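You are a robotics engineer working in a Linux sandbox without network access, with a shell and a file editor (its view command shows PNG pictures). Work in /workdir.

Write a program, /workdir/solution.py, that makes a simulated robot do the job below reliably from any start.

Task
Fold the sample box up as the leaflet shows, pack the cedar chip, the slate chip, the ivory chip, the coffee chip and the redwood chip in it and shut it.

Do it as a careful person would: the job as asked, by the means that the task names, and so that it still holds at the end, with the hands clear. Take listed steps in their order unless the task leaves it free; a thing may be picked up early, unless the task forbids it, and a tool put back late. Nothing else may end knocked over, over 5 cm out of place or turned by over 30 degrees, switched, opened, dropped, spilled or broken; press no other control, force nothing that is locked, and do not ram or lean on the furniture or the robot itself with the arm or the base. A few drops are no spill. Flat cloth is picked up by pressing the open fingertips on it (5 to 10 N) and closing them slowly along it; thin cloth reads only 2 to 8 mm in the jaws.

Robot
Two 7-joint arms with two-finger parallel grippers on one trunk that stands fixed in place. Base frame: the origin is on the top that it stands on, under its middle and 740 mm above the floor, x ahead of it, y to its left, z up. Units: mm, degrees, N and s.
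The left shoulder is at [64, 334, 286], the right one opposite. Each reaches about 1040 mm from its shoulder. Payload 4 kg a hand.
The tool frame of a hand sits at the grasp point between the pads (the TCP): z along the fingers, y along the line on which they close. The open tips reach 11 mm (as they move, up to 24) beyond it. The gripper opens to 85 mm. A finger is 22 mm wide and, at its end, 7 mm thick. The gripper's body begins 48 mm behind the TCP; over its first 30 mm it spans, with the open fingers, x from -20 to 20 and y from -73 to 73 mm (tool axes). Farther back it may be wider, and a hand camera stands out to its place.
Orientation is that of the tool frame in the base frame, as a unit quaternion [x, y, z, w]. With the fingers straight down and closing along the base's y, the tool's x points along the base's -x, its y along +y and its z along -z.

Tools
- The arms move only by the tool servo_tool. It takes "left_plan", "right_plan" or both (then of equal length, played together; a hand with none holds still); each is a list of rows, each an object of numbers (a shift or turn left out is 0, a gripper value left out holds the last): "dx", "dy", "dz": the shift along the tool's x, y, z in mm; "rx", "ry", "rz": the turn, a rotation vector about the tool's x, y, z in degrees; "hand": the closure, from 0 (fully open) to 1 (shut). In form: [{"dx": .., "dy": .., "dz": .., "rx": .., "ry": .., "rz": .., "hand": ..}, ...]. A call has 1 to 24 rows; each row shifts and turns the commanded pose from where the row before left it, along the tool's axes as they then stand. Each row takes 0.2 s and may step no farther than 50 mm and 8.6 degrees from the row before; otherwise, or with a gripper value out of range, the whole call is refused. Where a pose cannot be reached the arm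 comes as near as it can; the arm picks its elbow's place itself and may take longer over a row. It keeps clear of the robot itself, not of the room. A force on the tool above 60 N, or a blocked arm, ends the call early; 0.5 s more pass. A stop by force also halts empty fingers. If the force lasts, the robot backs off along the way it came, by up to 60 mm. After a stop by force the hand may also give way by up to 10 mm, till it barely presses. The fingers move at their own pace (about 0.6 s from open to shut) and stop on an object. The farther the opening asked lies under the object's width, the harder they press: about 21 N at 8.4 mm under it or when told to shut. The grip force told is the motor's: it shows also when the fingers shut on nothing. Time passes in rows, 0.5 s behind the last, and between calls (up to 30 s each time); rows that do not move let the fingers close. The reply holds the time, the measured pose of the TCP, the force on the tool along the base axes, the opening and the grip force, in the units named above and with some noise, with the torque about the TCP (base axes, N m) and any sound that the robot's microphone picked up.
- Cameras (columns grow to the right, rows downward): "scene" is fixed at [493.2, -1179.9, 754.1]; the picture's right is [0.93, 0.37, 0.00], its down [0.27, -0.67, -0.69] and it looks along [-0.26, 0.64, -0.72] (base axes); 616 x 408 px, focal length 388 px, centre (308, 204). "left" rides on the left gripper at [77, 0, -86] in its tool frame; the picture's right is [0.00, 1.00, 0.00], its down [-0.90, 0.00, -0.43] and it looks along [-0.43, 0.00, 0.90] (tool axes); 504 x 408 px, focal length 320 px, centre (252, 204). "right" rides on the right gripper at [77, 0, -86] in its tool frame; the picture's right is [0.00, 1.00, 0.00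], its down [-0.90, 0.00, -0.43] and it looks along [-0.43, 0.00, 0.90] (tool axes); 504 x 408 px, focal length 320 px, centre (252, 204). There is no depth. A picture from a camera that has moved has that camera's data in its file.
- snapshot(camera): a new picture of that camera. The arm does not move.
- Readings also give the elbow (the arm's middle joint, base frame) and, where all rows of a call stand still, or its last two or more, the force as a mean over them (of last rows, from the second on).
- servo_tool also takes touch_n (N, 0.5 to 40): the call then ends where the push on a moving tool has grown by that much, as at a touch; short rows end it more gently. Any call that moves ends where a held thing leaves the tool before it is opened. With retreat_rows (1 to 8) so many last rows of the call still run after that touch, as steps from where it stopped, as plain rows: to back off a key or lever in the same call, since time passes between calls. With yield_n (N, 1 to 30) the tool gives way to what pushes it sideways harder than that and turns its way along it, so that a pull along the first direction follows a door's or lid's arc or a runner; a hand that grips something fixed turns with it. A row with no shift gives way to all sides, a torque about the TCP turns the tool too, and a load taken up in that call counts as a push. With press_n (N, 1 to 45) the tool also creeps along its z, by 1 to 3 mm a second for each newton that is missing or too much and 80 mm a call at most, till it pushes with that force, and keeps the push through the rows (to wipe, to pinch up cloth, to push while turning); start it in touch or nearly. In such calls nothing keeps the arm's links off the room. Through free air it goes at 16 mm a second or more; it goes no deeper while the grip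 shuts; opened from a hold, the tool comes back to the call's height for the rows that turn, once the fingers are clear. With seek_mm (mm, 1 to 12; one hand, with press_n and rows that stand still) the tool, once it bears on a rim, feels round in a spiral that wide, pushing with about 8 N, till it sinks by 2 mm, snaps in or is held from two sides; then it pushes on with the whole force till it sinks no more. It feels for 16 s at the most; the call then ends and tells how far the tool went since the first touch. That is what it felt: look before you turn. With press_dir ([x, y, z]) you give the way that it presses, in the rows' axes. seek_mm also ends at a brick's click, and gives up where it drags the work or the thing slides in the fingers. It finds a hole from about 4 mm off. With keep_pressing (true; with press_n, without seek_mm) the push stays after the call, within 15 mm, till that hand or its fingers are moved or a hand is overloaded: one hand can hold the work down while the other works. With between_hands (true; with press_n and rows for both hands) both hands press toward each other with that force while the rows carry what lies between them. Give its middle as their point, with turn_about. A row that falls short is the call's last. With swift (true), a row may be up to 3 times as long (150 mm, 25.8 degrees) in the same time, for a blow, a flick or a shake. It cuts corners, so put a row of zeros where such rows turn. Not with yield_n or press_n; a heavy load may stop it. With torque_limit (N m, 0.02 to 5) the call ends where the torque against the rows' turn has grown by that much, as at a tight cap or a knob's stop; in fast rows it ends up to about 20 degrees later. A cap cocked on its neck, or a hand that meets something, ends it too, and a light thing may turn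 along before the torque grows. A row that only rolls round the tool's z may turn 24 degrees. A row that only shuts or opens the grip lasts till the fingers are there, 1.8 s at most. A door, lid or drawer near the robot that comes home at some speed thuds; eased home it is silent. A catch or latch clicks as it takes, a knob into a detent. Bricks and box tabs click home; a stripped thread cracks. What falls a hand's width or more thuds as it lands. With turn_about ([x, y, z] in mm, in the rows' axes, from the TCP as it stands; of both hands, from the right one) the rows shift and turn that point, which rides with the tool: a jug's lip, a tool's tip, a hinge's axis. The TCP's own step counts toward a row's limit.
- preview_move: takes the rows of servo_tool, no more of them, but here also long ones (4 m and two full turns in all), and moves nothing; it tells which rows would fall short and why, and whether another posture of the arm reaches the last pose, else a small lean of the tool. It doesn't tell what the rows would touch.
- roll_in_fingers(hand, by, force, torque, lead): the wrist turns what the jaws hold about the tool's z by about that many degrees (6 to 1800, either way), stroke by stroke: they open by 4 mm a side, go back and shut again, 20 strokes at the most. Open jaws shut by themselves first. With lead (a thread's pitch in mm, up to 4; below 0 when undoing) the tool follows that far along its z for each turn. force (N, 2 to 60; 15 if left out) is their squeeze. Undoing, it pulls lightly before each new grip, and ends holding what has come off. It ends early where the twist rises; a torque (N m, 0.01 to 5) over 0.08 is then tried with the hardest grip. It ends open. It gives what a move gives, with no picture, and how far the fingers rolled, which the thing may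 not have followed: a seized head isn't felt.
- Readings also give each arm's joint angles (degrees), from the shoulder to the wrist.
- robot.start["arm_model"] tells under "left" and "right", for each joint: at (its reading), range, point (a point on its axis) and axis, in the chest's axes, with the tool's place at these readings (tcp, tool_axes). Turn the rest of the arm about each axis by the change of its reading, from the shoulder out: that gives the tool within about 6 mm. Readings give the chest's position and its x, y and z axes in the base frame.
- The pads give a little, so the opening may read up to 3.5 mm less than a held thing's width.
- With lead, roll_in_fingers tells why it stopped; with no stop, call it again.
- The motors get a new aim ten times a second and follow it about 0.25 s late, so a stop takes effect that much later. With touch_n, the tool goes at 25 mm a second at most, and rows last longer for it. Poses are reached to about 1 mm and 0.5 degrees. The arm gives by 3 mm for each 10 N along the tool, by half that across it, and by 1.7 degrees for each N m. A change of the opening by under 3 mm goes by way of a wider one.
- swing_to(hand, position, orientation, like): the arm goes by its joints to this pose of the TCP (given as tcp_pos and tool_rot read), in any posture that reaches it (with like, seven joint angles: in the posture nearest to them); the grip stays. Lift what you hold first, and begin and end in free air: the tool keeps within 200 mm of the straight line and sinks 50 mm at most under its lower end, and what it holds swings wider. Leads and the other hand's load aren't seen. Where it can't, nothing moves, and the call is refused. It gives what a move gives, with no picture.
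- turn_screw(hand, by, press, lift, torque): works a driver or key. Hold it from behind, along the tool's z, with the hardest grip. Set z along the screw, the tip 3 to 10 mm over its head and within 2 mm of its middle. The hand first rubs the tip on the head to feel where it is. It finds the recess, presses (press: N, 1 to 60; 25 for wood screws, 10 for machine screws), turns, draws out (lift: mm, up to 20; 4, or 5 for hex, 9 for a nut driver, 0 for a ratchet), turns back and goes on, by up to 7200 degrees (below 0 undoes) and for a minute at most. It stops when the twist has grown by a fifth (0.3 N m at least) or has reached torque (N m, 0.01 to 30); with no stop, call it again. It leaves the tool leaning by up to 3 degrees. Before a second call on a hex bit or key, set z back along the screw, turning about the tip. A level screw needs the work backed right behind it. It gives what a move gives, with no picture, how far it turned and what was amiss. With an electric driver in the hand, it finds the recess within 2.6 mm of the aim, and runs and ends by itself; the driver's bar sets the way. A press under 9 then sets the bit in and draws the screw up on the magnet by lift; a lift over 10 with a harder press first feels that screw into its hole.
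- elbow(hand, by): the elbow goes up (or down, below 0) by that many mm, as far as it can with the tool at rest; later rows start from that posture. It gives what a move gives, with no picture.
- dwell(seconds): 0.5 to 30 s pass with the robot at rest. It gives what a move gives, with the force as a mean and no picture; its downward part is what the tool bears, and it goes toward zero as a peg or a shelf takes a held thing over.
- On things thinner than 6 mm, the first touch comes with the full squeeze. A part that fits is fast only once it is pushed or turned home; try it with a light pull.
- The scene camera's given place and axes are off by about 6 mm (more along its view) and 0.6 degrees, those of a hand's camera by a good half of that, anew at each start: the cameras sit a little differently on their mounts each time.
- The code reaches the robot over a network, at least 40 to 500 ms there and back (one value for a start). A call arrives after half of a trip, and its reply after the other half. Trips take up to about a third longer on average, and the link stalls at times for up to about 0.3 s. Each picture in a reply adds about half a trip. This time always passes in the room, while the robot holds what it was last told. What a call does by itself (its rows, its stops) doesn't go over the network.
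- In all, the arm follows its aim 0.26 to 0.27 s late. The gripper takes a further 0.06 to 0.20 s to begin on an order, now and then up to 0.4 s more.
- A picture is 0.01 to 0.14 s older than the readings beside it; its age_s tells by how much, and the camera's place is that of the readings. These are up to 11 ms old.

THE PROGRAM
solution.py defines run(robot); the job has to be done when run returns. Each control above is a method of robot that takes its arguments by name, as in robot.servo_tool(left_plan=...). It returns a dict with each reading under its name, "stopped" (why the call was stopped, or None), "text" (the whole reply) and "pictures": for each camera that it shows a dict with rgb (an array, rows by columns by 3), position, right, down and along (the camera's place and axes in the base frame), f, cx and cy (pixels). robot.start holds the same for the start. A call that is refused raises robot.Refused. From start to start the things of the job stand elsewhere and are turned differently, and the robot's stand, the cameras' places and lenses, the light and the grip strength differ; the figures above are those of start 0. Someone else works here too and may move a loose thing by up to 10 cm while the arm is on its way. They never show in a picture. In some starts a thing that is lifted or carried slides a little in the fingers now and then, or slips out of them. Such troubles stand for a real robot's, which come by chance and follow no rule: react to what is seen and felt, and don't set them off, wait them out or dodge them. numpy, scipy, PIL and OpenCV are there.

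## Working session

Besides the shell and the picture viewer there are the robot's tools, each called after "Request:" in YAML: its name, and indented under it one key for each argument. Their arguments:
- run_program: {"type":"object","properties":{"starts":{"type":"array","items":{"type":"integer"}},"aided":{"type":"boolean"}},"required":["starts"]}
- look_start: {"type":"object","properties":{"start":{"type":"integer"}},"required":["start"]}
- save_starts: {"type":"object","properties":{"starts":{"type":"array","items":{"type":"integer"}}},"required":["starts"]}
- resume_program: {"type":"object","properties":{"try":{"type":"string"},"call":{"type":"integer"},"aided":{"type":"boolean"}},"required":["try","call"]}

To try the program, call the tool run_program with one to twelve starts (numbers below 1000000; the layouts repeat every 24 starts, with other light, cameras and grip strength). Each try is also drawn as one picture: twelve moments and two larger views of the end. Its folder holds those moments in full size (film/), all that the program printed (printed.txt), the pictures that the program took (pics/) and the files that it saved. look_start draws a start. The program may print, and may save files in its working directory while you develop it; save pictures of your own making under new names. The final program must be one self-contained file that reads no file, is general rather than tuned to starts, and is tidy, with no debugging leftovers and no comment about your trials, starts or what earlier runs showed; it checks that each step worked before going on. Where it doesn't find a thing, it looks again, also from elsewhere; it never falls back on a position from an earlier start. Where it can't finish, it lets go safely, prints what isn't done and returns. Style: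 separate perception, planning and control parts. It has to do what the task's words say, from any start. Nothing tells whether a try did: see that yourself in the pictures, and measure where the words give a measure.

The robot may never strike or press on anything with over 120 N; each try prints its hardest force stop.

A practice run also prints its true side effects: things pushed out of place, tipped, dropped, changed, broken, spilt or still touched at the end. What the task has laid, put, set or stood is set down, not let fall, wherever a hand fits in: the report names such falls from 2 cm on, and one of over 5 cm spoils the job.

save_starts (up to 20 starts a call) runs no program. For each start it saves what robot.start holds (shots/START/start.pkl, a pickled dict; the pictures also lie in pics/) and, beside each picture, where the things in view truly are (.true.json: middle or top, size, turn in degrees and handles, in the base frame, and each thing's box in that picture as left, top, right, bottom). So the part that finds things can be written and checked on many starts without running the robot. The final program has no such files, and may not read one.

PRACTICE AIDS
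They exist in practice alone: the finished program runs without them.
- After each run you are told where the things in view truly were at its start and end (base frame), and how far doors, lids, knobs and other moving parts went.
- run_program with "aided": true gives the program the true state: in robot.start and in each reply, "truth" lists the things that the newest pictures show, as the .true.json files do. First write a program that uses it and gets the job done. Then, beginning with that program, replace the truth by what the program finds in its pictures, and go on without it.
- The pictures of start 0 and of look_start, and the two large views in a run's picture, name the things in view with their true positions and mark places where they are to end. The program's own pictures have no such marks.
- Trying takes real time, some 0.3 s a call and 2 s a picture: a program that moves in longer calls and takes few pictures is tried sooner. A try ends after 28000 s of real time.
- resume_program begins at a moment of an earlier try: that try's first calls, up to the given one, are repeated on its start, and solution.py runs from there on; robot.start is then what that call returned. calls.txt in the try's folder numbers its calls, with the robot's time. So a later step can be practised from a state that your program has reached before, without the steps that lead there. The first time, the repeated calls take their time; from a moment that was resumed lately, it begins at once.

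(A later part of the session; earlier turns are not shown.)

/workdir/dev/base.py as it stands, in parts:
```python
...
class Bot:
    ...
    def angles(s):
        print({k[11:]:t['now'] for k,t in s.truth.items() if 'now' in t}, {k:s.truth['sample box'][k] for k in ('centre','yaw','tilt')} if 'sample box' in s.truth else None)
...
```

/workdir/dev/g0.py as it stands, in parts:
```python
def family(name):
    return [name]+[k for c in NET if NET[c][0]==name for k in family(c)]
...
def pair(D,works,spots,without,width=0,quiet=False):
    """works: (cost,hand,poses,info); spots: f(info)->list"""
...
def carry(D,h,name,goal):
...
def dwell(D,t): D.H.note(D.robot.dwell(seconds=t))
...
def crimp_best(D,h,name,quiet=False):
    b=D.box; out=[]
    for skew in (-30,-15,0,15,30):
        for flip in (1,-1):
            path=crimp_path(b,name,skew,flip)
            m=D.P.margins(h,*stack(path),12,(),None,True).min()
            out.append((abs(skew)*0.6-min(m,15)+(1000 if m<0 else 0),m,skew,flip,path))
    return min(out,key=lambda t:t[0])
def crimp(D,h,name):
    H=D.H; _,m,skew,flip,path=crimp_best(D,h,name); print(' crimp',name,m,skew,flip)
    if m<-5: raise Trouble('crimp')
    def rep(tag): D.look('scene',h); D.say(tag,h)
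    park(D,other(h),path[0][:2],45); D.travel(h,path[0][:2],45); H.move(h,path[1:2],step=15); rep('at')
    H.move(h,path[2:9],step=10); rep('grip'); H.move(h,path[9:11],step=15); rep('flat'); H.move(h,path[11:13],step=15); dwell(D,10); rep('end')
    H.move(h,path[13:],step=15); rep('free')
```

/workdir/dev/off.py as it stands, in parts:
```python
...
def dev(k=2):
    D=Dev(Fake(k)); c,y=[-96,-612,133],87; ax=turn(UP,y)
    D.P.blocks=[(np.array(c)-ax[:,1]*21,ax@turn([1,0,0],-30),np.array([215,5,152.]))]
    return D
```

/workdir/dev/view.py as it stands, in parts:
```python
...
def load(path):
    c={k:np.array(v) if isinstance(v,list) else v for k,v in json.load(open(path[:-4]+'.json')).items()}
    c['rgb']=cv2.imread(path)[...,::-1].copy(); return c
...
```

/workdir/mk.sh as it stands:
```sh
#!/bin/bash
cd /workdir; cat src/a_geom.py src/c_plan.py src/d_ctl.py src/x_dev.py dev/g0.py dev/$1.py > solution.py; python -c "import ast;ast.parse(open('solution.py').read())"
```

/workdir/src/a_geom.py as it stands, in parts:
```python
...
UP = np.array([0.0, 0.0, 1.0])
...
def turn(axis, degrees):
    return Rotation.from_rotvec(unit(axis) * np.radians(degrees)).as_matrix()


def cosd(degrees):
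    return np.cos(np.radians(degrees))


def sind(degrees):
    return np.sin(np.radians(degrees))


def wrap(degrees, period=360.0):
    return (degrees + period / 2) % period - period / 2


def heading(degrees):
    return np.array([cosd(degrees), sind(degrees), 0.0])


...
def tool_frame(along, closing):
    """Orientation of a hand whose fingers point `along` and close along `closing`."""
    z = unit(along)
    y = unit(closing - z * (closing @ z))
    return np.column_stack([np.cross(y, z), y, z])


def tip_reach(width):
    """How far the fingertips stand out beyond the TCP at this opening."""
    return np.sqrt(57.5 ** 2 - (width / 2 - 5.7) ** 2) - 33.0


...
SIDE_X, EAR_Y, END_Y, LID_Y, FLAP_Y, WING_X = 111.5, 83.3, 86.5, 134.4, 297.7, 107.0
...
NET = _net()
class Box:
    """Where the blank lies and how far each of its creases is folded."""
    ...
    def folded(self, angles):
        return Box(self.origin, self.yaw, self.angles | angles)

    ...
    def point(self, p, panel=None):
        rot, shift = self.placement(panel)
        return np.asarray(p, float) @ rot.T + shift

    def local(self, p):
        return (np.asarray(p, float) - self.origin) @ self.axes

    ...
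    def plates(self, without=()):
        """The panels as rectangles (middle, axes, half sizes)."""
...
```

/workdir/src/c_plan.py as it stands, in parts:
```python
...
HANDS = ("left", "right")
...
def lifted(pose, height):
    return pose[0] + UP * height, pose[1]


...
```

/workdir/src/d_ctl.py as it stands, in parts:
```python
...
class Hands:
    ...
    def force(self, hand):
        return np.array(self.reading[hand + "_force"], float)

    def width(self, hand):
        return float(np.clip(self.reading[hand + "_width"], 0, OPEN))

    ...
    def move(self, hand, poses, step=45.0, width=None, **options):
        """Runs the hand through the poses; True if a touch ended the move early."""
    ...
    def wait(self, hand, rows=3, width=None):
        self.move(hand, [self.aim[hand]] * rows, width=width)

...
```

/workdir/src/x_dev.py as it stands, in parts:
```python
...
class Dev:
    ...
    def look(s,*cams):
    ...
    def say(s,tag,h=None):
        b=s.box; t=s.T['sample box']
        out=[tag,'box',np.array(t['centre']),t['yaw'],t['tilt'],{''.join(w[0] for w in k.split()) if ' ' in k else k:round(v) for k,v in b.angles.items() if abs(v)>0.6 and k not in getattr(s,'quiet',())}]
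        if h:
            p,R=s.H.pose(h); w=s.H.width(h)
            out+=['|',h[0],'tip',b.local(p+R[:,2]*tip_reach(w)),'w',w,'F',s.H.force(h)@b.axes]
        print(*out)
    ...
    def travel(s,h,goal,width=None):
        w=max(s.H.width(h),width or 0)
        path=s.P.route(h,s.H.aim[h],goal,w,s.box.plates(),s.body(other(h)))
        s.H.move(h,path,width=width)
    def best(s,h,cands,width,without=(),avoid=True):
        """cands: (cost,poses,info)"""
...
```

```bash
cd /workdir; cat dev/g0.py
```

```text
def family(name):
    return [name]+[k for c in NET if NET[c][0]==name for k in family(c)]
def hold_cands(D,h,spots,w=0):
    P=D.P; S=np.array(spots,float); G=np.array(list(itertools.product(range(len(S)),(-45,-30,-15,0,15,30,45),range(-20,66,5),(1,-1))))
    k,d,pitch,flip=G.T; spot=D.box.point(np.column_stack([S[:,1:],np.full(len(S),CARD)]))[k]
    az=bearing(spot-P.arms[h].shoulder)+d; f=np.column_stack([cosd(az),sind(az),0*az])
    z=f*sind(pitch)[:,None]-UP*cosd(pitch)[:,None]; y=np.cross(UP,f)*flip[:,None]; R=np.stack([np.cross(y,z),y,z],-1)
    p=spot+np.outer(11*abs(sind(pitch)),UP)-z*tip_reach(w)
    cost=S[k,0]+abs(pitch)*0.4+abs(d)*0.1+5*(R[:,2,0]<0)
    ok=np.flatnonzero((P.arms[h].slack(p,R)>=0)&(P.arms[h].slack(p+UP*70,R)>=0))
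    if not len(ok): return []
    m=P.margins(h,p[ok],R[ok],w,D.box.plates(),None,True)
    if getattr(D,'swept',None): m=np.minimum(m,2*(plate_gap(*P.arms[h].spheres(p[ok],R[ok],w),D.swept)-10))
    return sorted([(cost[i]-min(mm,15),(p[i],R[i]),(*S[k[i],1:].tolist(),*G[i,1:].tolist())) for i,mm in zip(ok,m) if mm>=0],key=lambda t:t[0])
def pair(D,works,spots,without,width=0,quiet=False):
    """works: (cost,hand,poses,info); spots: f(info)->list"""
    P=D.P; pl=D.box.plates(without); W=[]; top=-1e9
    for h in HANDS:
        mine=[w for w in works if w[1]==h]; n=len(mine[0][2])
        p,R=stack([q for w in mine for q in w[2]]); ok=np.flatnonzero(P.arms[h].slack(p,R).reshape(-1,n).min(1)>=0)
        if not len(ok): continue
        idx=(ok[:,None]*n+np.arange(n)).ravel(); m=P.margins(h,p[idx],R[idx],width,pl,None,True).reshape(-1,n).min(1)
        W+=[(mine[i][0]-min(mm,15),*mine[i][1:]) for i,mm in zip(ok,m) if mm>=0]
    W.sort(key=lambda t:t[0]); cache={}; best=None
    for cw,h,poses,info in W[:30]:
        sp=tuple(spots(info)); g=other(h)
        if (g,sp) not in cache:
            c=hold_cands(D,g,sp); c=c[::max(1,len(c)//250)]
            cache[g,sp]=c,(P.arms[g].spheres(*stack([x[1] for x in c]),0) if c else None)
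        c,sph=cache[g,sp]
        if not c or (best and cw+c[0][0]>best[0]): continue
        cc,r=P.arms[h].spheres(*stack(poses),width)
        ok=np.flatnonzero(sphere_gap(*sph,(cc.reshape(-1,3),np.tile(r,len(cc))))>=16)
        if len(ok) and (not best or cw+c[ok[0]][0]<best[0]): best=(cw+c[ok[0]][0],h,poses,info,*c[ok[0]][1:])
    if not best: raise Trouble(f'no pair {len(W)}')
    if quiet: return best
    print(' pair',round(best[0],1),best[1],[x for x in best[3] if not callable(x)],best[5])
    return best[1:5]
def park(D,h,goal_other,w=0):
    """get hand h out of the way of the other hand's goal"""
    H=D.H; g=other(h); body=D.P.body(g,goal_other,w)
    if D.P.margins(h,*stack([H.aim[h]]),H.width(h),(),body).min()>40: return
    arm=D.P.arms[h]; sgn=np.sign(arm.shoulder[1])
    for az in (50,30,70,10):
        p,R=arm.decode(np.array([[sgn*az,430,300,0,0,0.]]))
        if D.P.margins(h,p,R,H.width(h),D.box.plates(),body).min()>10: return D.travel(h,(p[0],R[0]))
def take_hold(D,g,hp,force):
    H=D.H; park(D,other(g),lifted(hp,70))
    D.travel(g,lifted(hp,70),0); H.move(g,[lifted(hp,4)]); H.press(g,-UP,force,keep_pressing=True)
def stylus(box,name,along,pitch,flip,sideface=False):
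    at,e,n=box.crease(name); a=np.cross(n,e); a=a*np.sign(a@(box.axes[:,1]+box.axes[:,0]))
    R=turn(e,pitch)@tool_frame(-n,flip*(a if sideface else e)); at=at+a*along; u,v=(11,7) if sideface else (7,11)
    return lambda x,z,w=0:(at+e*(x+u+w/2)+n*(z-1.5+v*abs(sind(pitch)))-R[:,2]*tip_reach(w),R,w)
def moment(D,h,name):
    at,e,n=D.box.crease(name); p,R=D.H.pose(h); t=p+R[:,2]*tip_reach(0)-at; F=D.H.force(h)
    return round(((F@e)*(t@n)-(F@n)*(t@e-7))/1000,2)

def reporter(D,h,name):
    H=D.H; g=other(h); g0=H.pose(g)[0]
    def rep(tag):
        D.look(h); D.say(tag,h); t=H.reading['text']
        print('      M',moment(D,h,name),'holder',H.force(g)@D.box.axes,(H.pose(g)[0]-g0)@D.box.axes,D.sounds); D.sounds=[]
    return rep
def bite(D,h,pose,e,L,push):
    H=D.H; z=-2
    for k in range(3):
        H.move(h,[pose(L+5,z)],step=4); fz=H.force(h)[2]
        if fz>4: z+=(fz-6)/2.6; break
        z-=4
    table=fz>4
    if not table: raise Trouble('no table')
    deep=push*0.4
    for k in range(6):
        H.move(h,[pose(L-deep,z)],step=4)
        F=H.force(h); miss=push-F@e+0.4*max(F[2],0)*table
        print('  [%.0f %.1f %.1f %.1f]'%(deep,z,F@e,F[2]),end='')
        if miss<1: break
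        deep+=min(miss*1.2,6)
        if table: z+=np.clip((F[2]-6)/2.6,-2,2)
    return deep,z
def first_stroke(D,h,name,pose,L,push,top,rep):
    H=D.H; at,e,n=D.box.crease(name)
    D.travel(h,pose(L+5,70)[:2],0); H.settle(h,pose(L+5,5))
    deep,z=bite(D,h,pose,e,L,push); rep('in %d'%deep)
    z=min(z+max(H.force(h)[2],0)/2.6,0)
    H.move(h,[pose(L*cosd(t)-deep-min(t/8,2),L*sind(t)+z) for t in np.linspace(0,top,4)],step=3); rep('top')
    H.move(h,[pose(L+10,L*sind(top)*0.7),pose(L+10,5)],step=10); rep('back')
def drag(D,h,shift,spot=(0,20)):
    H=D.H; b=D.box; c=[]; p0=b.point([*spot,CARD])
    for roll in range(0,360,30):
        R=tool_frame(-UP,heading(b.yaw+roll))
        c.append((0,[(p0+np.array([*shift,0])*t-R[:,2]*tip_reach(0),R) for t in (0,1)],roll))
    park(D,other(h),lifted(c[0][1][0],50))
    poses,_=D.best(h,c,0,without=NET)
    D.travel(h,lifted(poses[0],70),0); H.move(h,[lifted(poses[0],4)]); H.press(h,-UP,10,rows=6)
    dz=H.aim[h][0][2]-poses[0][0][2]
    H.move(h,[lifted(p,dz) for p in poses],step=8); D.release(h); D.look(h); D.say('dragged',h)
def carry(D,h,name,goal):
    H=D.H; b=D.box; s=np.sign(NET[name][2][0]); dy=wrap(goal.yaw-b.yaw); c=[]
    for Y in (-50,0,50):
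      for pitch in (0,-10,10,-20,20):
        for flip in (1,-1):
            def pose(t,X=SIDE_X,z=22,w=0):
                m=Box(b.origin*(1-t)+goal.origin*t,b.yaw+dy*t); R=turn(m.axes[:,0],pitch)@tool_frame(-UP,flip*m.axes[:,0])
                return m.point([s*X,Y,z])-R[:,2]*tip_reach(0),R,w
            X=SIDE_X+35*cosd(b.angles[name])
            c.append((abs(pitch)*0.3+abs(Y)*0.05,[pose(0,X,100,40),pose(0,X,22,40),pose(0,X-3,22,20),pose(0),pose(0),pose(0)]+[pose(t) for t in np.linspace(0,1,6)[1:]]+[pose(1),pose(1,X,22,40),pose(1,X,22,40),pose(1,X,100,40)],(Y,pitch)))
    park(D,other(h),c[0][1][0][:2],40)
    poses,_=D.best(h,c,30,without=NET)
    D.travel(h,poses[0][:2],40); H.move(h,poses[1:],step=15); D.look(h); D.say('carried',h)
def side(D,name,L=48,push=16,end=150):
    H=D.H; s=np.sign(NET[name][2][0]); W=[]
    for h in HANDS:
      for along in (-40,-20,0,20,40,60):
        for pitch in range(-15,16,5):
          for flip in (1,-1):
            pose=stylus(D.box,name,along,pitch,flip,True)
            W.append((abs(pitch)*0.7+abs(along)*0.1,h,[pose(L+5,70),pose(L+5,0),pose(L-25,0),pose(0,L-10),pose(-L+5,14)],(along,pitch,flip)))
    h,poses,info,hp=pair(D,W,lambda i:[(abs(X)*0.2,-s*X,i[0]) for X in (0,20,40)],family(name)); g=other(h)
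    take_hold(D,g,hp,24); D.look(g); D.say('hold',g); rep=reporter(D,h,name)
    first_stroke(D,h,name,stylus(D.box,name,*info,True),L,push,45,rep)
    t0=D.box.angles[name]
    if t0>8:
        pose=stylus(D.box,name,*info,True); low=max(L*sind(t0)-13,1); drop=L*sind(t0)-low
        H.move(h,[pose(L*cosd(t0)+12,low),pose(L*cosd(t0)-4,low)],step=5); rep('bite')
        H.move(h,[pose(L*cosd(t)-4,L*sind(t)-drop) for t in np.linspace(t0,75,6)[1:]],step=5); rep(75)
        r=38
        H.move(h,[pose(r*cosd(t)+1.5*sind(t)-3,1.5+r*sind(t)-1.5*cosd(t)) for t in (90,105,120,135,end,end+8)],step=8); dwell(D,10); rep('end')
        H.move(h,[pose(-15,40),pose(10,55),pose(10,100)],step=15)
    else: H.move(h,[stylus(D.box,name,*info,True)(L+15,100)])
    H.aim[h]=H.pose(h); rep('free'); D.release(g)
def ear_path(box,name,R,end):
    parent,at,out,flat=NET[name]; s=np.sign(at[0]); c,e,n=box.crease(name); L=np.ptp(flat[:,1])
    c=box.point([s*(SIDE_X+20),at[1],1.5],parent); c[2]=16; n=unit(n*[1,1,0]); e=unit(e*[1,1,0])
    def pose(t,z=0):
        u=e*cosd(t)+n*sind(t); v=n*cosd(t)-e*sind(t); r=np.interp(t,[40,90],[L-2,L-14])
        return c+u*r-v*14+UP*(z+np.interp(t,[0,50],[0,8]))-R[:,2]*tip_reach(0),R
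    t0=box.angles[name]-18
    return [pose(t0,70),pose(t0)]+[pose(t) for t in np.linspace(t0,end,9)[1:]]+[pose(end-25),pose(end-40,70)]
def ear(D,name,end=144):
    H=D.H; s=np.sign(NET[name][1][0]); W=[]
    for h in HANDS:
      az=bearing(D.box.crease(name)[0]-D.P.arms[h].shoulder)
      for roll in range(0,360,45):
        for pitch in (0,-10,10,-20,20):
            f=heading(az); R=turn(np.cross(f,UP),pitch)@tool_frame(-UP,heading(D.box.yaw+roll))
            W.append((abs(pitch)+(3 if roll%90 else 0),h,ear_path(D.box,name,R,end),(roll,pitch,lambda R=R:R)))
    h,poses,info,hp=pair(D,W,lambda i:[(0.02*abs(Y),X,Y) for X in (-70,0,70) for Y in (-40,0,40)],family(NET[name][0])); g=other(h)
    take_hold(D,g,hp,18); D.look(g); rep=reporter(D,h,name)
    path=ear_path(D.box,name,info[2](),end)
    D.travel(h,path[0],0); H.move(h,path[1:5],step=15); rep('mid'); H.move(h,path[5:-2],step=15); dwell(D,8); rep('end'); H.move(h,path[-2:]); rep('free'); D.release(g)
def roll_path(pose):
    over=[pose(-3.5+38*cosd(t)+1.5*sind(t),49.5+38*sind(t)-1.5*cosd(t)) for t in (90,110,130,150,165,176)]
    spread=[pose(-43,53,w) for w in (8,16,24,32,40,48)]
    down=[pose(-43,45,48),pose(-43,37,43),pose(-43,28,39),pose(-41,20,36),pose(-38,14,33)]
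    shut=[pose(-5-w,12,w) for w in (27,21,15,9)]+[pose(-10.5,12,0)]*4
    return over,spread,down,shut
def front_plan(D,L=100,quiet=False):
    name='front wall'; W=[]
    for h in HANDS:
      for along in (-90,-60,-25,0,25,60,90):
        for pitch in range(-20,21,10):
          for p0 in range(-30,31,10):
           for flip in (1,-1):
            if abs(p0-pitch)>20: continue
            pose=stylus(D.box,name,along,pitch,flip); far=stylus(D.box,name,along,p0,flip)
            W.append((abs(pitch)*0.7+abs(p0)*0.3+abs(along)*0.1,h,[far(L+5,70),far(L+5,0),pose(0,90),pose(-43,53,48),pose(-38,14,33)],(along,pitch,flip,p0)))
    return pair(D,W,lambda i:[(abs(Y)*0.05,X,Y) for X in (-85,-60,-30,0,30,60,85) for Y in (0,45)],family(name)+['right front ear','left front ear'],24,quiet)
def front_start(D,L=100):
    H=D.H; name='front wall'; W=[]
    for along in (-25,0,25):
      for pt in range(-20,21,5):
        for fl in (1,-1):
            pz=stylus(D.box,name,along,pt,fl,True)
            W+=[(abs(pt)*0.7,hh,[pz(L+5,70),pz(L+5,0),pz(60,65)],(along,pt,fl)) for hh in HANDS]
    h,poses,info,hp=pair(D,W,lambda i:[(abs(X)*0.4,i[0]+X,Y) for X in (-60,-40,-20,0,20,40,60) for Y in (0,45)],family(name)); g=other(h)
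    take_hold(D,g,hp,24); D.look(g); rep=reporter(D,h,name)
    pose=stylus(D.box,name,*info,True); at,e,n=D.box.crease(name)
    D.travel(h,pose(L+5,70)[:2],0); H.settle(h,pose(L+5,5))
    deep,z=bite(D,h,pose,e,L,9); rep('in %d'%deep); z=min(z+max(H.force(h)[2],0)/2.6,0)
    for t in (14,24,33,42):
        deep+=np.clip((8-H.force(h)@e)*0.7,0,4)+1
        H.move(h,[pose(L*cosd(t)-deep,L*sind(t)+z)],step=4); rep(t)
    H.move(h,[pose(L+10,50),pose(L+10,90)],step=15); rep('free'); D.release(g)
def front(D,L=97):
    H=D.H; name='front wall'
    h,poses,info,hp=front_plan(D); g=other(h); along,pitch,flip,p0=info
    take_hold(D,g,hp,24); D.look(g); D.say('hold',g); rep=reporter(D,h,name)
    at,e,n=D.box.crease(name); tip=D.box.point([0,-186.5-2.8*(46<abs(along)+11 and abs(along)<89),0],'inner wall')-at
    x0,z0=tip@e,tip@n+1.5; t0=np.degrees(np.arctan2(z0,x0)); L=np.hypot(x0,z0); print('edge',x0,z0)
    if z0<5: raise Trouble('front')
    pose=stylus(D.box,name,along,pitch,flip); low=max(z0-14,1); drop=z0-low
    def far(t): return stylus(D.box,name,along,np.interp(t,[t0,80],[p0,pitch]),flip)
    D.travel(h,far(0)(L+15,70)[:2])
    H.move(h,[far(0)(x0+12,low),far(0)(x0+1,low)],step=10); rep('bite')
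    for ts in ((t0+8,t0+16,t0+24),(45,55,65),(75,85,95)):
        H.move(h,[far(t)((L-2)*cosd(t)+1,(L-2)*sind(t)-drop) for t in ts],step=8); rep(ts[-1])
    over,spread,down,shut=roll_path(pose)
    for tag,part in zip(('over1','over','spread','down','shut'),(over[1:3],over[3:],spread,down,shut)):
        H.move(h,part,step=10); rep(tag)
    H.move(h,[pose(-10.5-15,12,30)]*3+[pose(-25.5,100,30)]); rep('free'); D.release(g)
def tilt(D,h,name,goal,end,angle,z=10):
    """grip side `name`, carry to goal, rock the box about its front (end=-1) or back (+1) crease"""
    H=D.H; b=D.box; s=np.sign(NET[name][2][0]); dy=wrap(goal.yaw-b.yaw); c=[]; Y=end*55
    for pitch in range(-30,31,10):
        for flip in (1,-1):
            def pose(t,X=SIDE_X,z=z,w=0,a=0,pitch=pitch,flip=flip):
                m=Box(b.origin*(1-t)+goal.origin*t,b.yaw+dy*t); R=turn(m.axes[:,0],pitch)@tool_frame(-UP,flip*m.axes[:,0])
                p=m.point([s*X,Y,z+11*abs(sind(pitch))])-R[:,2]*tip_reach(0); Q=turn(m.axes[:,0],-end*a); pv=m.point([0,end*END_Y,0])
                return pv+Q@(p-pv),Q@R,w
            X=SIDE_X+30*cosd(b.angles[name])
            c.append((abs(pitch-end*angle/2)*0.3,[pose(0,X,100,40),pose(0,X,z,40),pose(0,X-3,z,20),pose(0),pose(0),pose(0)]+[pose(t) for t in np.linspace(0,1,6)[1:]]+[pose(1,a=angle*k/4) for k in (1,2,3,4)]+[pose(1),pose(1,X,z,40),pose(1,X,z,40),pose(1,X,100,40)],(Y,pitch)))
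    park(D,other(h),c[0][1][0][:2],40)
    poses,_=D.best(h,c,30,without=NET)
    D.travel(h,poses[0][:2],40); H.move(h,poses[1:11],step=15); D.look(h); D.say('carried',h)
    H.move(h,poses[11:15],step=8); dwell(D,6); D.look(h,'scene'); D.say('tilt',h); print('   moment',np.array(H.reading[h+'_moment'])@D.box.axes*100)
    H.move(h,poses[13:10:-1]+[poses[15]],step=8)
    H.move(h,poses[16:],step=15); D.look(h); D.say('free',h)
def front_plan(D,L=100,quiet=False):
    name='front wall'; W=[]; t0=max(D.box.angles[name],25)
    for h in HANDS:
      for along in (-75,-50,-25,0,25,50,75):
        for pitch in range(-20,21,10):
          for p0 in range(-30,31,15):
           for flip in (1,-1):
            pose=stylus(D.box,name,along,pitch,flip); far=stylus(D.box,name,along,p0,flip)
            if flip==1 and p0==0 and h=='x': continue
            W.append((abs(pitch)*0.7+abs(p0)*0.3+abs(along)*0.1,h,[far(L+5,120),far(L,25),pose(0,80),pose(-43,53,48),pose(-38,14,33)],(along,pitch,flip,p0)))
    D.swept=[pl for a in (30,60,90,135) for pl in D.box.folded({'front wall':90,'wall top':min(a,90),'inner wall':max(a-90,0)}).plates(set(NET)-{'inner wall'})]
    return pair(D,W,lambda i:[(abs(X-i[0])*0.4+abs(Y)*0.02,X,Y) for X in (-75,-50,-25,0,25,50,75) for Y in (0,35,70)],family(name)+['right front ear','left front ear'],24,quiet)
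def front(D,L=99):
    H=D.H; name='front wall'
    h,poses,info,hp=front_plan(D); g=other(h); along,pitch,flip,p0=info
    take_hold(D,g,hp,24); D.look(g); D.say('hold',g); rep=reporter(D,h,name)
    t0=D.box.angles[name]
    pose=stylus(D.box,name,along,pitch,flip)
    def far(t): return stylus(D.box,name,along,np.interp(t,[t0,80],[p0,pitch]),flip)
    def up(t,back=0): return far(t)(L*cosd(t)+5+back,L*sind(t)-np.interp(t,[t0,65,90],[28,14,26]))
    a=up(t0,12); D.travel(h,lifted(a,80)); H.move(h,[a],step=20)
    for ts in ((t0,t0+8,t0+16),(t0+24,65),(75,85),(90,95)):
        H.move(h,[up(t) for t in ts],step=8); rep(ts[-1])
    def on(t,r): return pose(-3.5+r*cosd(t)+1.5*sind(t),49.5+r*sind(t)-1.5*cosd(t))
    over=[on(t,np.interp(t,[90,176],[27,38])) for t in (110,130,150,165,178)]
    _,spread,down,shut=roll_path(pose)
    for tag,part in zip(('over1','over','spread','down1','down','shut1','shut'),(over[:2],over[2:],spread,down[:2],down[2:],shut[:3],shut[3:])):
        H.move(h,part,step=10); rep(tag)
    H.move(h,[pose(-10.5-15,12,30)]*3+[pose(-25.5,100,30)]); rep('free'); D.release(g)
def front(D,L=99):
    H=D.H; name='front wall'
    h,poses,info,hp=front_plan(D); g=other(h); along,pitch,flip,p0=info
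    take_hold(D,g,hp,24); D.look(g); D.say('hold',g); rep0=reporter(D,h,name)
    def rep(tag): D.look('scene',g); rep0(tag)
    t0=D.box.angles[name]
    pose=stylus(D.box,name,along,pitch,flip)
    def far(t): return stylus(D.box,name,along,np.interp(t,[t0,80],[p0,pitch]),flip)
    def up(t,back=0): return far(t)(L*cosd(t)+5+back,L*sind(t)-np.interp(t,[t0,65,90],[28,14,9]))
    a=up(t0,12); D.travel(h,lifted(a,80)); H.move(h,[a],step=20)
    H.move(h,[up(t) for t in (t0,t0+8,t0+16,t0+24,65,75,85,92)],step=8); rep(92)
    pose=stylus(D.box,name,along,pitch,flip)
    def on(t,r): return pose(-3.5+r*cosd(t)+1.5*sind(t),49.5+r*sind(t)-1.5*cosd(t))
    over=[on(t,np.interp(t,[90,140,176],[43,38,38])) for t in (105,120,135,150,165,178)]
    _,spread,down,shut=roll_path(pose)
    for tag,part in zip(('over1','over2','over','spread','down1','down','shut1','shut'),(over[:2],over[2:4],over[4:],spread,down[:2],down[2:],shut[:3],shut[3:])):
        H.move(h,part,step=10); rep(tag)
        if H.force(h)[2]>22: break
    H.move(h,[pose(-10.5-15,12,30)]*3*(tag=='shut')+[pose(-25.5,100,30)]); rep('free'); D.release(g)
def dwell(D,t): D.H.note(D.robot.dwell(seconds=t))
def crimp_path(b,name,skew,flip,m0=45,end=143,depth=23):
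    L=40 if 'wing' in name else 38; lam=b.angles['back wall']; c5=b.angles['lid']; f0=b.angles[name]
    def pose(phi,m=0,w=0,k=1,back=0):
        s=b.folded({'back wall':lam*k+2*(1-k),'lid':c5*k}); c,e,n=s.crease(name)
        if 'wing' in name: c=c+s.placement('lid')[0][:,1]*8
        u=e*cosd(phi)+n*sind(phi); v=n*cosd(phi)-e*sind(phi)
        zt=-(e*cosd(phi+m)+n*sind(phi+m)); y=n*cosd(phi+m)-e*sind(phi+m)
        R=turn(y,skew)@tool_frame(zt,flip*y); tip=c+u*(L-depth/cosd(m)+9*abs(sind(skew)))+v*1.5-y*max(w,3)/2
        return tip-R[:,2]*(tip_reach(max(w,3))+back),R,w
    M=max(m0-f0,0) if 'wing' in name else 35
    path=[pose(f0,M,45,back=70),pose(f0,M,45,back=2)]+[pose(f0+M-m,m,depth*sind(m)/cosd(m)+3 if m else 0) for m in np.linspace(M,0,5)]+[pose(f0+M)]*2
    path+=[pose(p,k=k) for p,k in ((70,0.5),(90,0),(115,0),(end,0))]+[pose(110,k=0),pose(end*0.6,k=0.3),pose(end*0.6)]
    p,R,_=path[-1]
    return path+[(p,R,25)]*3+[(p-R[:,2]*70,R,25)]
def crimp_best(D,h,name,quiet=False):
    b=D.box; out=[]
    for skew in (-30,-15,0,15,30):
        for flip in (1,-1):
            path=crimp_path(b,name,skew,flip)
            m=D.P.margins(h,*stack(path),12,(),None,True).min()
            out.append((abs(skew)*0.6-min(m,15)+(1000 if m<0 else 0),m,skew,flip,path))
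    return min(out,key=lambda t:t[0])
def crimp(D,h,name):
    H=D.H; _,m,skew,flip,path=crimp_best(D,h,name); print(' crimp',name,m,skew,flip)
    if m<-5: raise Trouble('crimp')
    def rep(tag): D.look('scene',h); D.say(tag,h)
    park(D,other(h),path[0][:2],45); D.travel(h,path[0][:2],45); H.move(h,path[1:2],step=15); rep('at')
    H.move(h,path[2:9],step=10); rep('grip'); H.move(h,path[9:11],step=15); rep('flat'); H.move(h,path[11:13],step=15); dwell(D,10); rep('end')
    H.move(h,path[13:],step=15); rep('free')
```

```bash
cd /workdir; cat runs/054_start2/printed.txt | cut -c1-260; tail -50 runs/054_start2/calls.txt | cut -c1-200; ls runs/054_start2 runs/054_start2/film
```

```text
 best right 0.8 (55, 20)
elbow right [ 286.2 -396.4  634.5] [ 311.6 -313.5  623.7] -> [ 311.6 -313.5  623.7] [5.0, 36.4, 29.3, 136.0, 20.5, 0.0, -77.6]
carried box [ 250. -500.    2.] -165.0 0 {} | r tip [-111.5   54.9   12.3] w 3.5 F [-0.6  0.2 -0.1]
tilt box [ 264. -553.   81.] -165.0 65 {'bw': 65, 'lid': 1} | r tip [-111.7   32.2   35.4] w 2.9 F [-0.9 -0.8  3.7]
   moment [11.1 -5.  -1. ]
elbow right [ 283.9 -398.5  635.6] [ 311.  -319.   623.1] -> [ 310.4 -319.2  624.2] [4.4, 36.1, 29.1, 136.2, 16.6, -0.1, -73.2]
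free box [ 249. -503.    2.] -165.0 0 {'bw': 26, 'lid': -1} | r tip [-113.2   51.9  104.2] w 40.0 F [0.3 0.  0.6]
 crimp left lid wing 15.565662732611571 0 1
elbow right [ 357.7 -411.6  572. ] [ 385.9 -323.6  554.9] -> [ 368.3 -364.3  568. ] [-5.6, 47.6, 16.9, 86.7, 24.1, 66.3, -76.6]
at box [ 249. -503.    2.] -165.0 0 {'bw': 26, 'lid': -1} | r tip [-132.2  223.1   53.1] w 44.9 F [ 0.1 -0.2  0.3]
grip box [ 242. -501.    5.] -164.0 2 {'bw': 24, 'lid': 1, 'llw': 27} | r tip [-121.6  219.1   76.1] w 7.9 F [-1.2  0.1  0.1]
flat box [ 243. -511.   37.] -165.0 24 {'bw': 24, 'llw': 74} | r tip [-116.1  225.7   23.3] w 7.2 F [-1.3 -0.4  0. ]
elbow right [ 175.4 -602.4  585.2] [  40.8 -661.   545.7] -> [ 121.  -626.8  579.4] [-77.6, 46.2, -15.3, 107.8, -46.7, 28.4, 34.9]
elbow right [ 124.4 -673.6  520.1] [  -3.3 -691.4  491.9] -> [  69.8 -682.1  516.4] [-87.6, 57.2, -11.9, 106.6, -68.2, 46.7, 68.4]
end box [ 243. -513.   37.] -163.0 24 {'bw': 24, 'llw': 133} | r tip [-94.4 227.3  17.4] w 5.6 F [-0.3  0.2  0.7]
elbow right [ 259.4 -482.7  623.6] [ 344.6 -380.7  590.2] -> [ 293.7 -446.6  617.4] [-24.7, 37.5, 19.3, 105.9, 1.0, 28.5, -36.9]
elbow right [ 200.5 -403.8  675.7] [ 240.  -333.8  665.5] -> [ 227.  -361.7  668.8] [-7.0, 23.4, 27.6, 115.9, 21.1, 28.6, -61.8]
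free box [ 245. -499.    2.] -165.0 0 {'bw': 24, 'lid': -2, 'llw': 79} | r tip [-114.9  185.6  143.8] w 24.7 F [ 0.1 -0.4 -0.2]
 crimp right lid wing 17.4245419824127 15 -1
at box [ 245. -499.    2.] -165.0 0 {'bw': 24, 'lid': -2, 'llw': 79} | r tip [134.9 227.1  47.5] w 44.8 F [-0.2 -0.   0.6]
grip box [ 253. -492.   17.] -166.0 7 {'bw': 24, 'lid': 1, 'rlw': 26, 'llw': 79} | r tip [125.8 223.6  72.9] w 7.5 F [ 0.4 -0.1  0.2]
flat box [ 260. -502.   37.] -166.0 23 {'bw': 24, 'lid': -2, 'rlw': 75, 'llw': 79} | r tip [115.5 227.5  28. ] w 6.9 F [-0.2  1.1  0.2]
elbow right [ 266.5 -604.3  529.3] [ 339.4 -551.1  509.6] -> [ 295. -585.  525.] [-46.1, 55.0, 12.8, 82.3, 14.9, 68.0, -32.6]
end box [ 257. -506.   36.] -168.0 24 {'bw': 24, 'rlw': 137, 'llw': 79} | r tip [ 89.2 228.   18.5] w 4.6 F [-0.2  0.6 -0.6]
free box [ 240. -495.    2.] -165.0 0 {'bw': 24, 'lid': -2, 'rlw': 82, 'llw': 79} | r tip [110.5 211.6 147.3] w 25.1 F [-0.3  0.1  0.5]
 crimp lid flap -4.941226325612149 -30 1
at box [ 240. -495.    2.] -165.0 0 {'bw': 24, 'lid': -2, 'rlw': 82, 'llw': 79} | r tip [ -0.4 314.   78.4] w 44.8 F [ 0.  -0.3  0.8]
grip box [ 239. -490.    2.] -165.0 0 {'bw': 23, 'lf': 19, 'rlw': 82, 'llw': 79} | r tip [ -1.  297.7  99.1] w 8.3 F [0.7 1.4 1.6]
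flat box [ 240. -496.   34.] -165.0 22 {'bw': 23, 'lid': 1, 'lf': 76, 'rlw': 82, 'llw': 79} | r tip [ -0.5 296.9  28.6] w 8.2 F [-1.4 -0.   0.3]
Traceback (most recent call last):
  File "solution.py", line 812, in run
    D.look(); crimp(D,'right',n)
              ~~~~~^^^^^^^^^^^^^
  File "solution.py", line 806, in crimp
    H.move(h,path[2:9],step=10); rep('grip'); H.move(h,path[9:11],step=15); rep('flat'); H.move(h,path[11:13],step=15); dwell(D,10); rep('end')
                                                                                         ~~~~~~^^^^^^^^^^^^^^^^^^^^^^^
  File "solution.py", line 421, in move
    raise Trouble(f"the {hand} hand was stopped: {reply['stopped'] or reply['text'][:300]}")
<run_path>.Trouble: the right hand was stopped: stopped in row 5 (right hand): the arm was blocked (upper arm on something outside); the commanded pose is now the measured one
294 545.2 s servo_tool
295 546.8 s elbow
296 557.5 s dwell
297 557.8 s snapshot
298 558.1 s snapshot
299 559.7 s servo_tool
300 561.4 s servo_tool
301 563.7 s elbow
302 566.9 s servo_tool
303 568.3 s elbow
304 568.5 s snapshot
305 568.8 s snapshot
306 569.1 s snapshot
307 573.3 s servo_tool
308 577.3 s servo_tool
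309 579.0 s servo_tool
310 580.7 s servo_tool
311 581.0 s snapshot
312 581.3 s snapshot
313 583.6 s servo_tool
314 583.8 s snapshot
315 584.1 s snapshot
316 586.0 s servo_tool
317 587.1 s servo_tool
318 587.3 s snapshot
319 587.6 s snapshot
320 589.4 s servo_tool
321 591.0 s elbow
322 592.3 s servo_tool
323 603.0 s dwell
324 603.2 s snapshot
325 603.5 s snapshot
326 605.2 s servo_tool
327 606.9 s servo_tool
328 609.6 s servo_tool
329 609.8 s snapshot
330 610.1 s snapshot
331 610.4 s snapshot
332 614.5 s servo_tool
333 616.8 s servo_tool
334 618.6 s servo_tool
335 618.8 s snapshot
336 619.2 s snapshot
337 621.6 s servo_tool
338 621.8 s snapshot
339 622.1 s snapshot
340 624.2 s servo_tool
341 624.4 s snapshot
342 624.7 s snapshot
343 628.7 s servo_tool
runs/054_start2:
calls.txt
film
film.png
pics
printed.txt
solution.py

runs/054_start2/film:
00_391s.png
01_442s.png
02_477s.png
03_514s.png
04_533s.png
05_539s.png
06_568s.png
07_581s.png
08_587s.png
09_610s.png
10_622s.png
11_629s.png
```

View /workdir/start0/pics/000_scene.png

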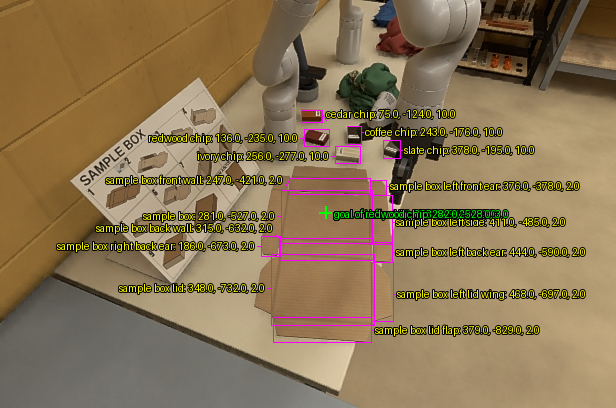

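View /workdir/runs/054_start2/film.png

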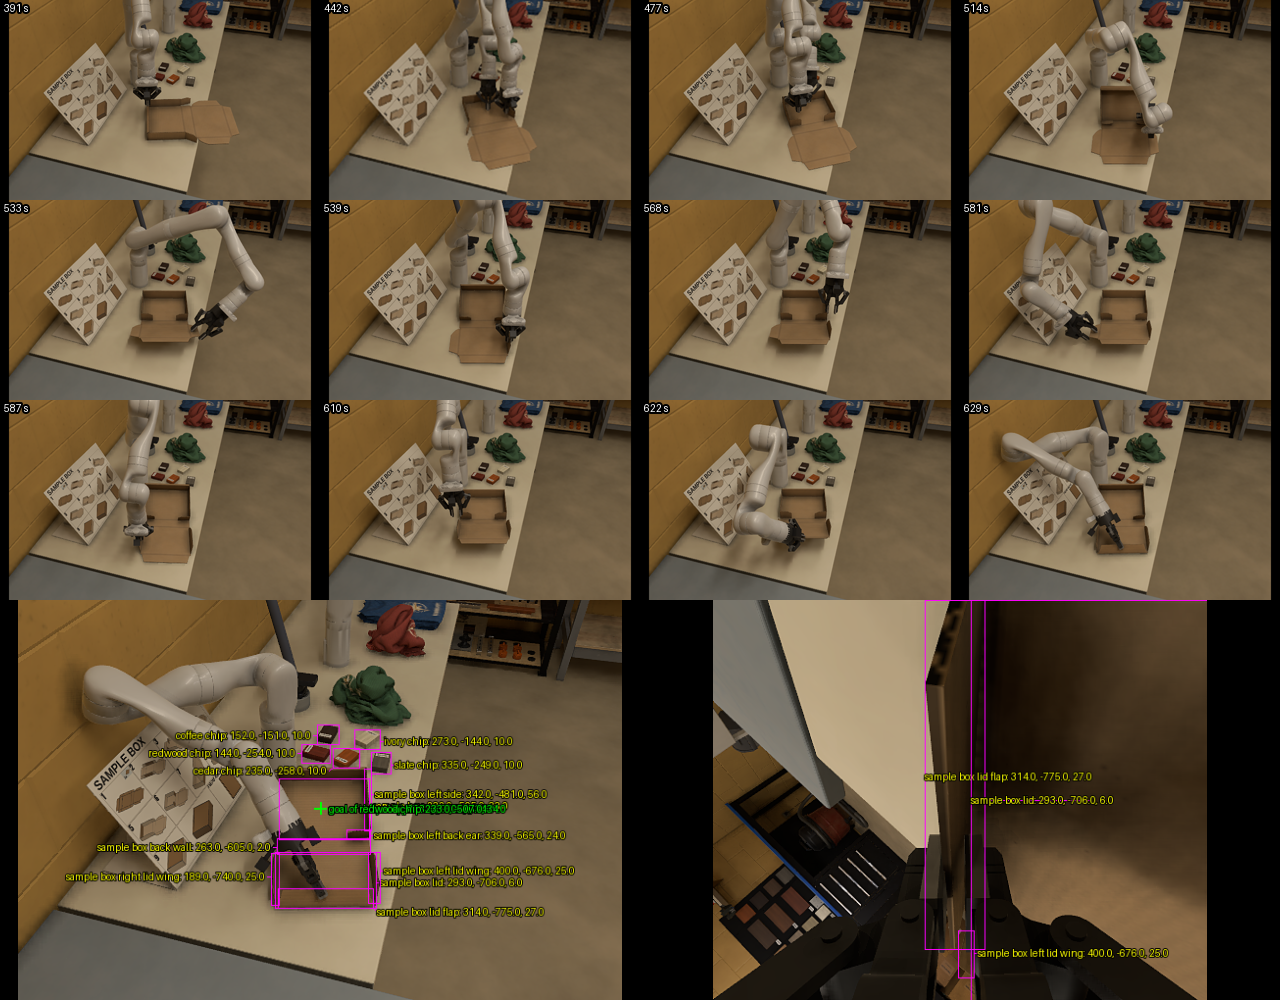

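```bash
cd /workdir; cat dev/off.py dev/m1.py; cat > dev/m2.py <<'E'
import sys; sys.path.insert(0,'dev'); exec(open('dev/off.py').read())
D=dev(2)
A={'left side':88,'right side':88,'left front ear':90,'right front ear':90,'left back ear':88,'right back ear':88,'front wall':90,'wall top':90,'inner wall':90,'back wall':24,'left lid wing':80,'right lid wing':80}
for x,y in ((200,-520),(250,-500),(200,-600),(250,-600),(150,-680),(200,-680)):
    print(x,y,[(yaw,)+tuple(round(v) for v in (lambda b:(setattr(D,'box',b),crimp_best(D,'right','lid flap'))[1][1:3])(Box((x,y),yaw,A))) for yaw in range(210,301,15)])
E
./mk.sh g2; python dev/m2.py
```

```text
import pickle,sys,time; sys.path.insert(0,'/workdir')
from solution import *
class Fake:
    def __init__(s,k): s.start=pickle.load(open(f'/workdir/shots/{k}/start.pkl','rb'))
def dev(k=2):
    D=Dev(Fake(k)); c,y=[-96,-612,133],87; ax=turn(UP,y)
    D.P.blocks=[(np.array(c)-ax[:,1]*21,ax@turn([1,0,0],-30),np.array([215,5,152.]))]
    return D
import sys; sys.path.insert(0,'dev')
from off import *
import solution as S
D=dev(2)
ang={'right side':88,'left side':88,'right front ear':88,'left front ear':88,'front wall':90,'wall top':90,'inner wall':90,'left back ear':-20,'right back ear':-20}
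def earplan(D,name):
    W=[]
    for h in HANDS:
      az=bearing(D.box.crease(name)[0]-D.P.arms[h].shoulder)
      for roll in range(0,360,45):
        for pitch in (0,-10,10,-20,20):
            f=heading(az); R=turn(np.cross(f,UP),pitch)@tool_frame(-UP,heading(D.box.yaw+roll))
            W.append((abs(pitch)+(3 if roll%90 else 0),h,ear_path(D.box,name,R,144),(roll,pitch)))
    try: b=pair(D,W,lambda i:[(0.02*abs(Y),X,Y) for X in (-70,0,70) for Y in (-40,0,40)],family(NET[name][0]),quiet=True); return '%3d%s'%(b[0],b[1][0])
    except Trouble: return '  - '
for yaw in (150,180,210,240,270,300):
    row=[]
    for xy in ((270,-450),(270,-510),(270,-590)):
        D.box=Box(xy,yaw,ang); row.append(' '.join(earplan(D,n) for n in ('left back ear','right back ear')))
    print(yaw,' | '.join(row),flush=True)
200 -520 [(210, -41, -15), (225, -38, 15), (240, -6, 30), (255, -18, 0), (270, -7, 0), (285, 4, -15), (300, 9, -15)]
250 -500 [(210, -31, -30), (225, -61, -15), (240, -60, 0), (255, -13, 30), (270, -36, 0), (285, -2, 0), (300, 3, 0)]
200 -600 [(210, -112, 0), (225, -75, 30), (240, -35, 30), (255, -48, 0), (270, -7, 0), (285, 9, 0), (300, 9, 0)]
250 -600 [(210, -137, 0), (225, -116, 30), (240, -80, 30), (255, -32, 30), (270, -49, 0), (285, 0, 0), (300, 9, 0)]
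150 -680 [(210, -132, 30), (225, -89, 30), (240, -46, 30), (255, -54, 0), (270, 4, 0), (285, 9, 0), (300, 9, 0)]
200 -680 [(210, -163, 30), (225, -126, 30), (240, -75, 30), (255, -64, 30), (270, -23, 15), (285, 9, 0), (300, 9, 0)]
```

```bash
cd /workdir; python - <<'E'
import json
d=json.load(open('shots/2/pics/000_scene.true.json'))
for t in (d if isinstance(d,list) else d.get('things',d)):
    if 'chip' in str(t) or 'inside' in str(t) or 'lid' in t.get('name',''): print(t)
E
cat >> dev/g0.py <<'E'
SLOTS=[(0,33,0),(-53,-18,0),(53,-18,0),(-53,-18,1),(53,-18,1)]
def pack(D,h,name,slot):
    H=D.H; t=D.T[name]; c=np.array(t['centre'],float); yaw=t['yaw']+(0 if t['size'][0]<t['size'][1] else 90)
    def pose(p,yaw,z,w): return np.array([p[0],p[1],z+tip_reach(45)]),tool_frame(-UP,heading(yaw)),w
    (a,b),_=D.best(h,[(0,[pose(c,yaw+f,90,70),pose(c,yaw+f,5,70)],f) for f in (0,180)],70)
    D.travel(h,a[:2],70); H.move(h,[b],step=25); H.wait(h,4,width=30); H.move(h,[lifted(a,20)]); dwell(D,1); print(name,H.width(h),H.force(h))
    q=D.box.point([*slot[:2],0]); z=3+19*slot[2]+5.5
    (a,b),_=D.best(h,[(0,[pose(q,D.box.yaw+f,110,30),pose(q,D.box.yaw+f,z,30)],f) for f in (0,180)],52,without=NET)
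    D.travel(h,a[:2]); H.move(h,[lifted(b,15)],step=25); H.move(h,[b[:2]],step=8); print('  down',H.force(h)); H.wait(h,3,width=53); H.move(h,[a[:2]]); D.look(h); print('  at',D.box.local(D.T[name]['centre']),wrap(D.T[name]['yaw']-D.box.yaw,180))
def shut_path(b,along,pitch,flip,lean=0):
    R=turn(b.axes[:,1],pitch)@tool_frame(-UP,flip*b.axes[:,1])
    def pose(Y,z): return b.point([along,Y+7,z+11*abs(sind(pitch))])-R[:,2]*tip_reach(0),R
    t0=b.angles['back wall']; L=212
    def up(t,back=0): return pose(END_Y+L*cosd(t)+5+back,L*sind(t)-np.interp(t,[t0,90],[35,25]))
    def on(t,r): return pose(END_Y+r*cosd(t)+1.5*sind(t),49.5+r*sind(t)-1.5*cosd(t))
    return [lifted(up(t0,12),80),up(t0,12)]+[up(t) for t in np.linspace(t0,90,5)]+[on(t,np.interp(t,[90,180],[135,120])) for t in (105,120,135,150,160,165,170,175,180)]
def shut_plan(D,quiet=False):
    b=D.box; W=[(abs(pitch)*0.5+abs(along)*0.1,h,shut_path(b,along,pitch,flip)[:10],(along,pitch,flip)) for h in HANDS for along in (-40,0,40) for pitch in range(-30,31,10) for flip in (1,-1)]
    D.swept=b.folded({'back wall':90,'lid':45}).plates(set(NET)-set(family('lid')))
    return pair(D,W,lambda i:[(0,0,Y) for Y in (-50,-35)],family('back wall'),0,quiet)
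E
cat > dev/m2.py <<'E'
import sys; sys.path.insert(0,'dev'); exec(open('dev/off.py').read())
D=dev(2)
A={'left side':88,'right side':88,'left front ear':90,'right front ear':90,'left back ear':88,'right back ear':88,'front wall':90,'wall top':90,'inner wall':90,'back wall':24,'left lid wing':80,'right lid wing':80,'lid flap':80}
def f(x,y,yaw):
    D.box=Box((x,y),yaw,A)
    try: b=shut_plan(D,True); return '%3d%s'%(b[0],b[1][0])
    except Trouble: return '  - '
for x,y in ((300,-300),(300,-400),(300,-500),(300,-600)):
    print(x,y,[(yaw,f(x,y,yaw)) for yaw in range(0,360,30)])
E
./mk.sh g2; python dev/m2.py
```

```text
{'name': 'cedar chip', 'centre': [235.0, -258.0, 10.0], 'size': [45.0, 70.0, 19.0], 'yaw': -21.0, 'tilt': 0, 'foot_top_z': [0.0, 19.0], 'box': [321, 151, 348, 173]}
{'name': 'sample box inside', 'top': [285.0, -548.0, 3.0], 'size': [196.0, 136.0], 'yaw': -179.0}
{'name': 'slate chip', 'centre': [335.0, -249.0, 10.0], 'size': [45.0, 70.0, 19.0], 'yaw': -178.0, 'tilt': 0, 'foot_top_z': [0.0, 19.0], 'box': [360, 155, 380, 177]}
{'name': 'ivory chip', 'centre': [273.0, -144.0, 10.0], 'size': [45.0, 70.0, 19.0], 'yaw': 155.0, 'tilt': 0, 'foot_top_z': [0.0, 19.0], 'box': [343, 132, 369, 152]}
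{'name': 'coffee chip', 'centre': [152.0, -151.0, 10.0], 'size': [45.0, 70.0, 19.0], 'yaw': -4.0, 'tilt': 0, 'foot_top_z': [0.0, 19.0], 'box': [305, 127, 327, 147]}
{'name': 'redwood chip', 'centre': [144.0, -254.0, 10.0], 'size': [45.0, 70.0, 19.0], 'yaw': -98.0, 'tilt': 0, 'foot_top_z': [0.0, 19.0], 'box': [289, 147, 318, 166]}
{'name': 'sample box left lid wing', 'centre': [415.0, -763.0, 2.0], 'handles': [[428.0, -774.0, 2.0]], 'moves': 'turns', 'axis': [0.02, -1.0, 0.0], 'pivot': [396.0, -761.0, 2.0], 'now': 0.0, 'shut_open': [90.0, 0.0], 'box': [346, 288, 374, 344]}
{'name': 'sample box lid', 'centre': [289.0, -763.0, 2.0], 'moves': 'turns', 'axis': [-1.0, -0.02, 0.0], 'pivot': [287.0, -681.0, 2.0], 'now': 0.0, 'shut_open': [90.0, 0.0], 'box': [243, 268, 360, 347]}
300 -300 [(0, '  - '), (30, '  - '), (60, '  - '), (90, '  - '), (120, '  - '), (150, '  - '), (180, '  - '), (210, '  - '), (240, '  - '), (270, '  - '), (300, '  - '), (330, '  - ')]
300 -400 [(0, '  - '), (30, '  - '), (60, '  - '), (90, '  - '), (120, '  - '), (150, '  - '), (180, '  - '), (210, '  - '), (240, '  - '), (270, '  - '), (300, '  - '), (330, '  - ')]
300 -500 [(0, '  - '), (30, '  - '), (60, '  - '), (90, '  - '), (120, '  - '), (150, '  - '), (180, '  - '), (210, '  - '), (240, '  - '), (270, '  - '), (300, '  - '), (330, '  - ')]
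300 -600 [(0, '  - '), (30, '  - '), (60, '  - '), (90, '  - '), (120, '  - '), (150, '  - '), (180, '  - '), (210, '  - '), (240, '  - '), (270, '  - '), (300, '  - '), (330, '  - ')]
```

```bash
cd /workdir; cat > dev/g2.py <<'E'
def run(robot):
    D=Dev(robot); H=D.H; D.leaf=([-96,-612,133],87); D.look('scene','right','left'); D.quiet=['front wall','wall top','inner wall','left front ear','right front ear']
    carry(D,'right','left side',Box((200,-600),293))
    D.look(); crimp(D,'right','lid flap'); D.look()
    for n,s in zip(('cedar','redwood','slate','coffee','ivory'),SLOTS): pack(D,'right',n+' chip',s)
    D.look(); D.say('end')
E
./mk.sh g2
```

```text
(no output)
```

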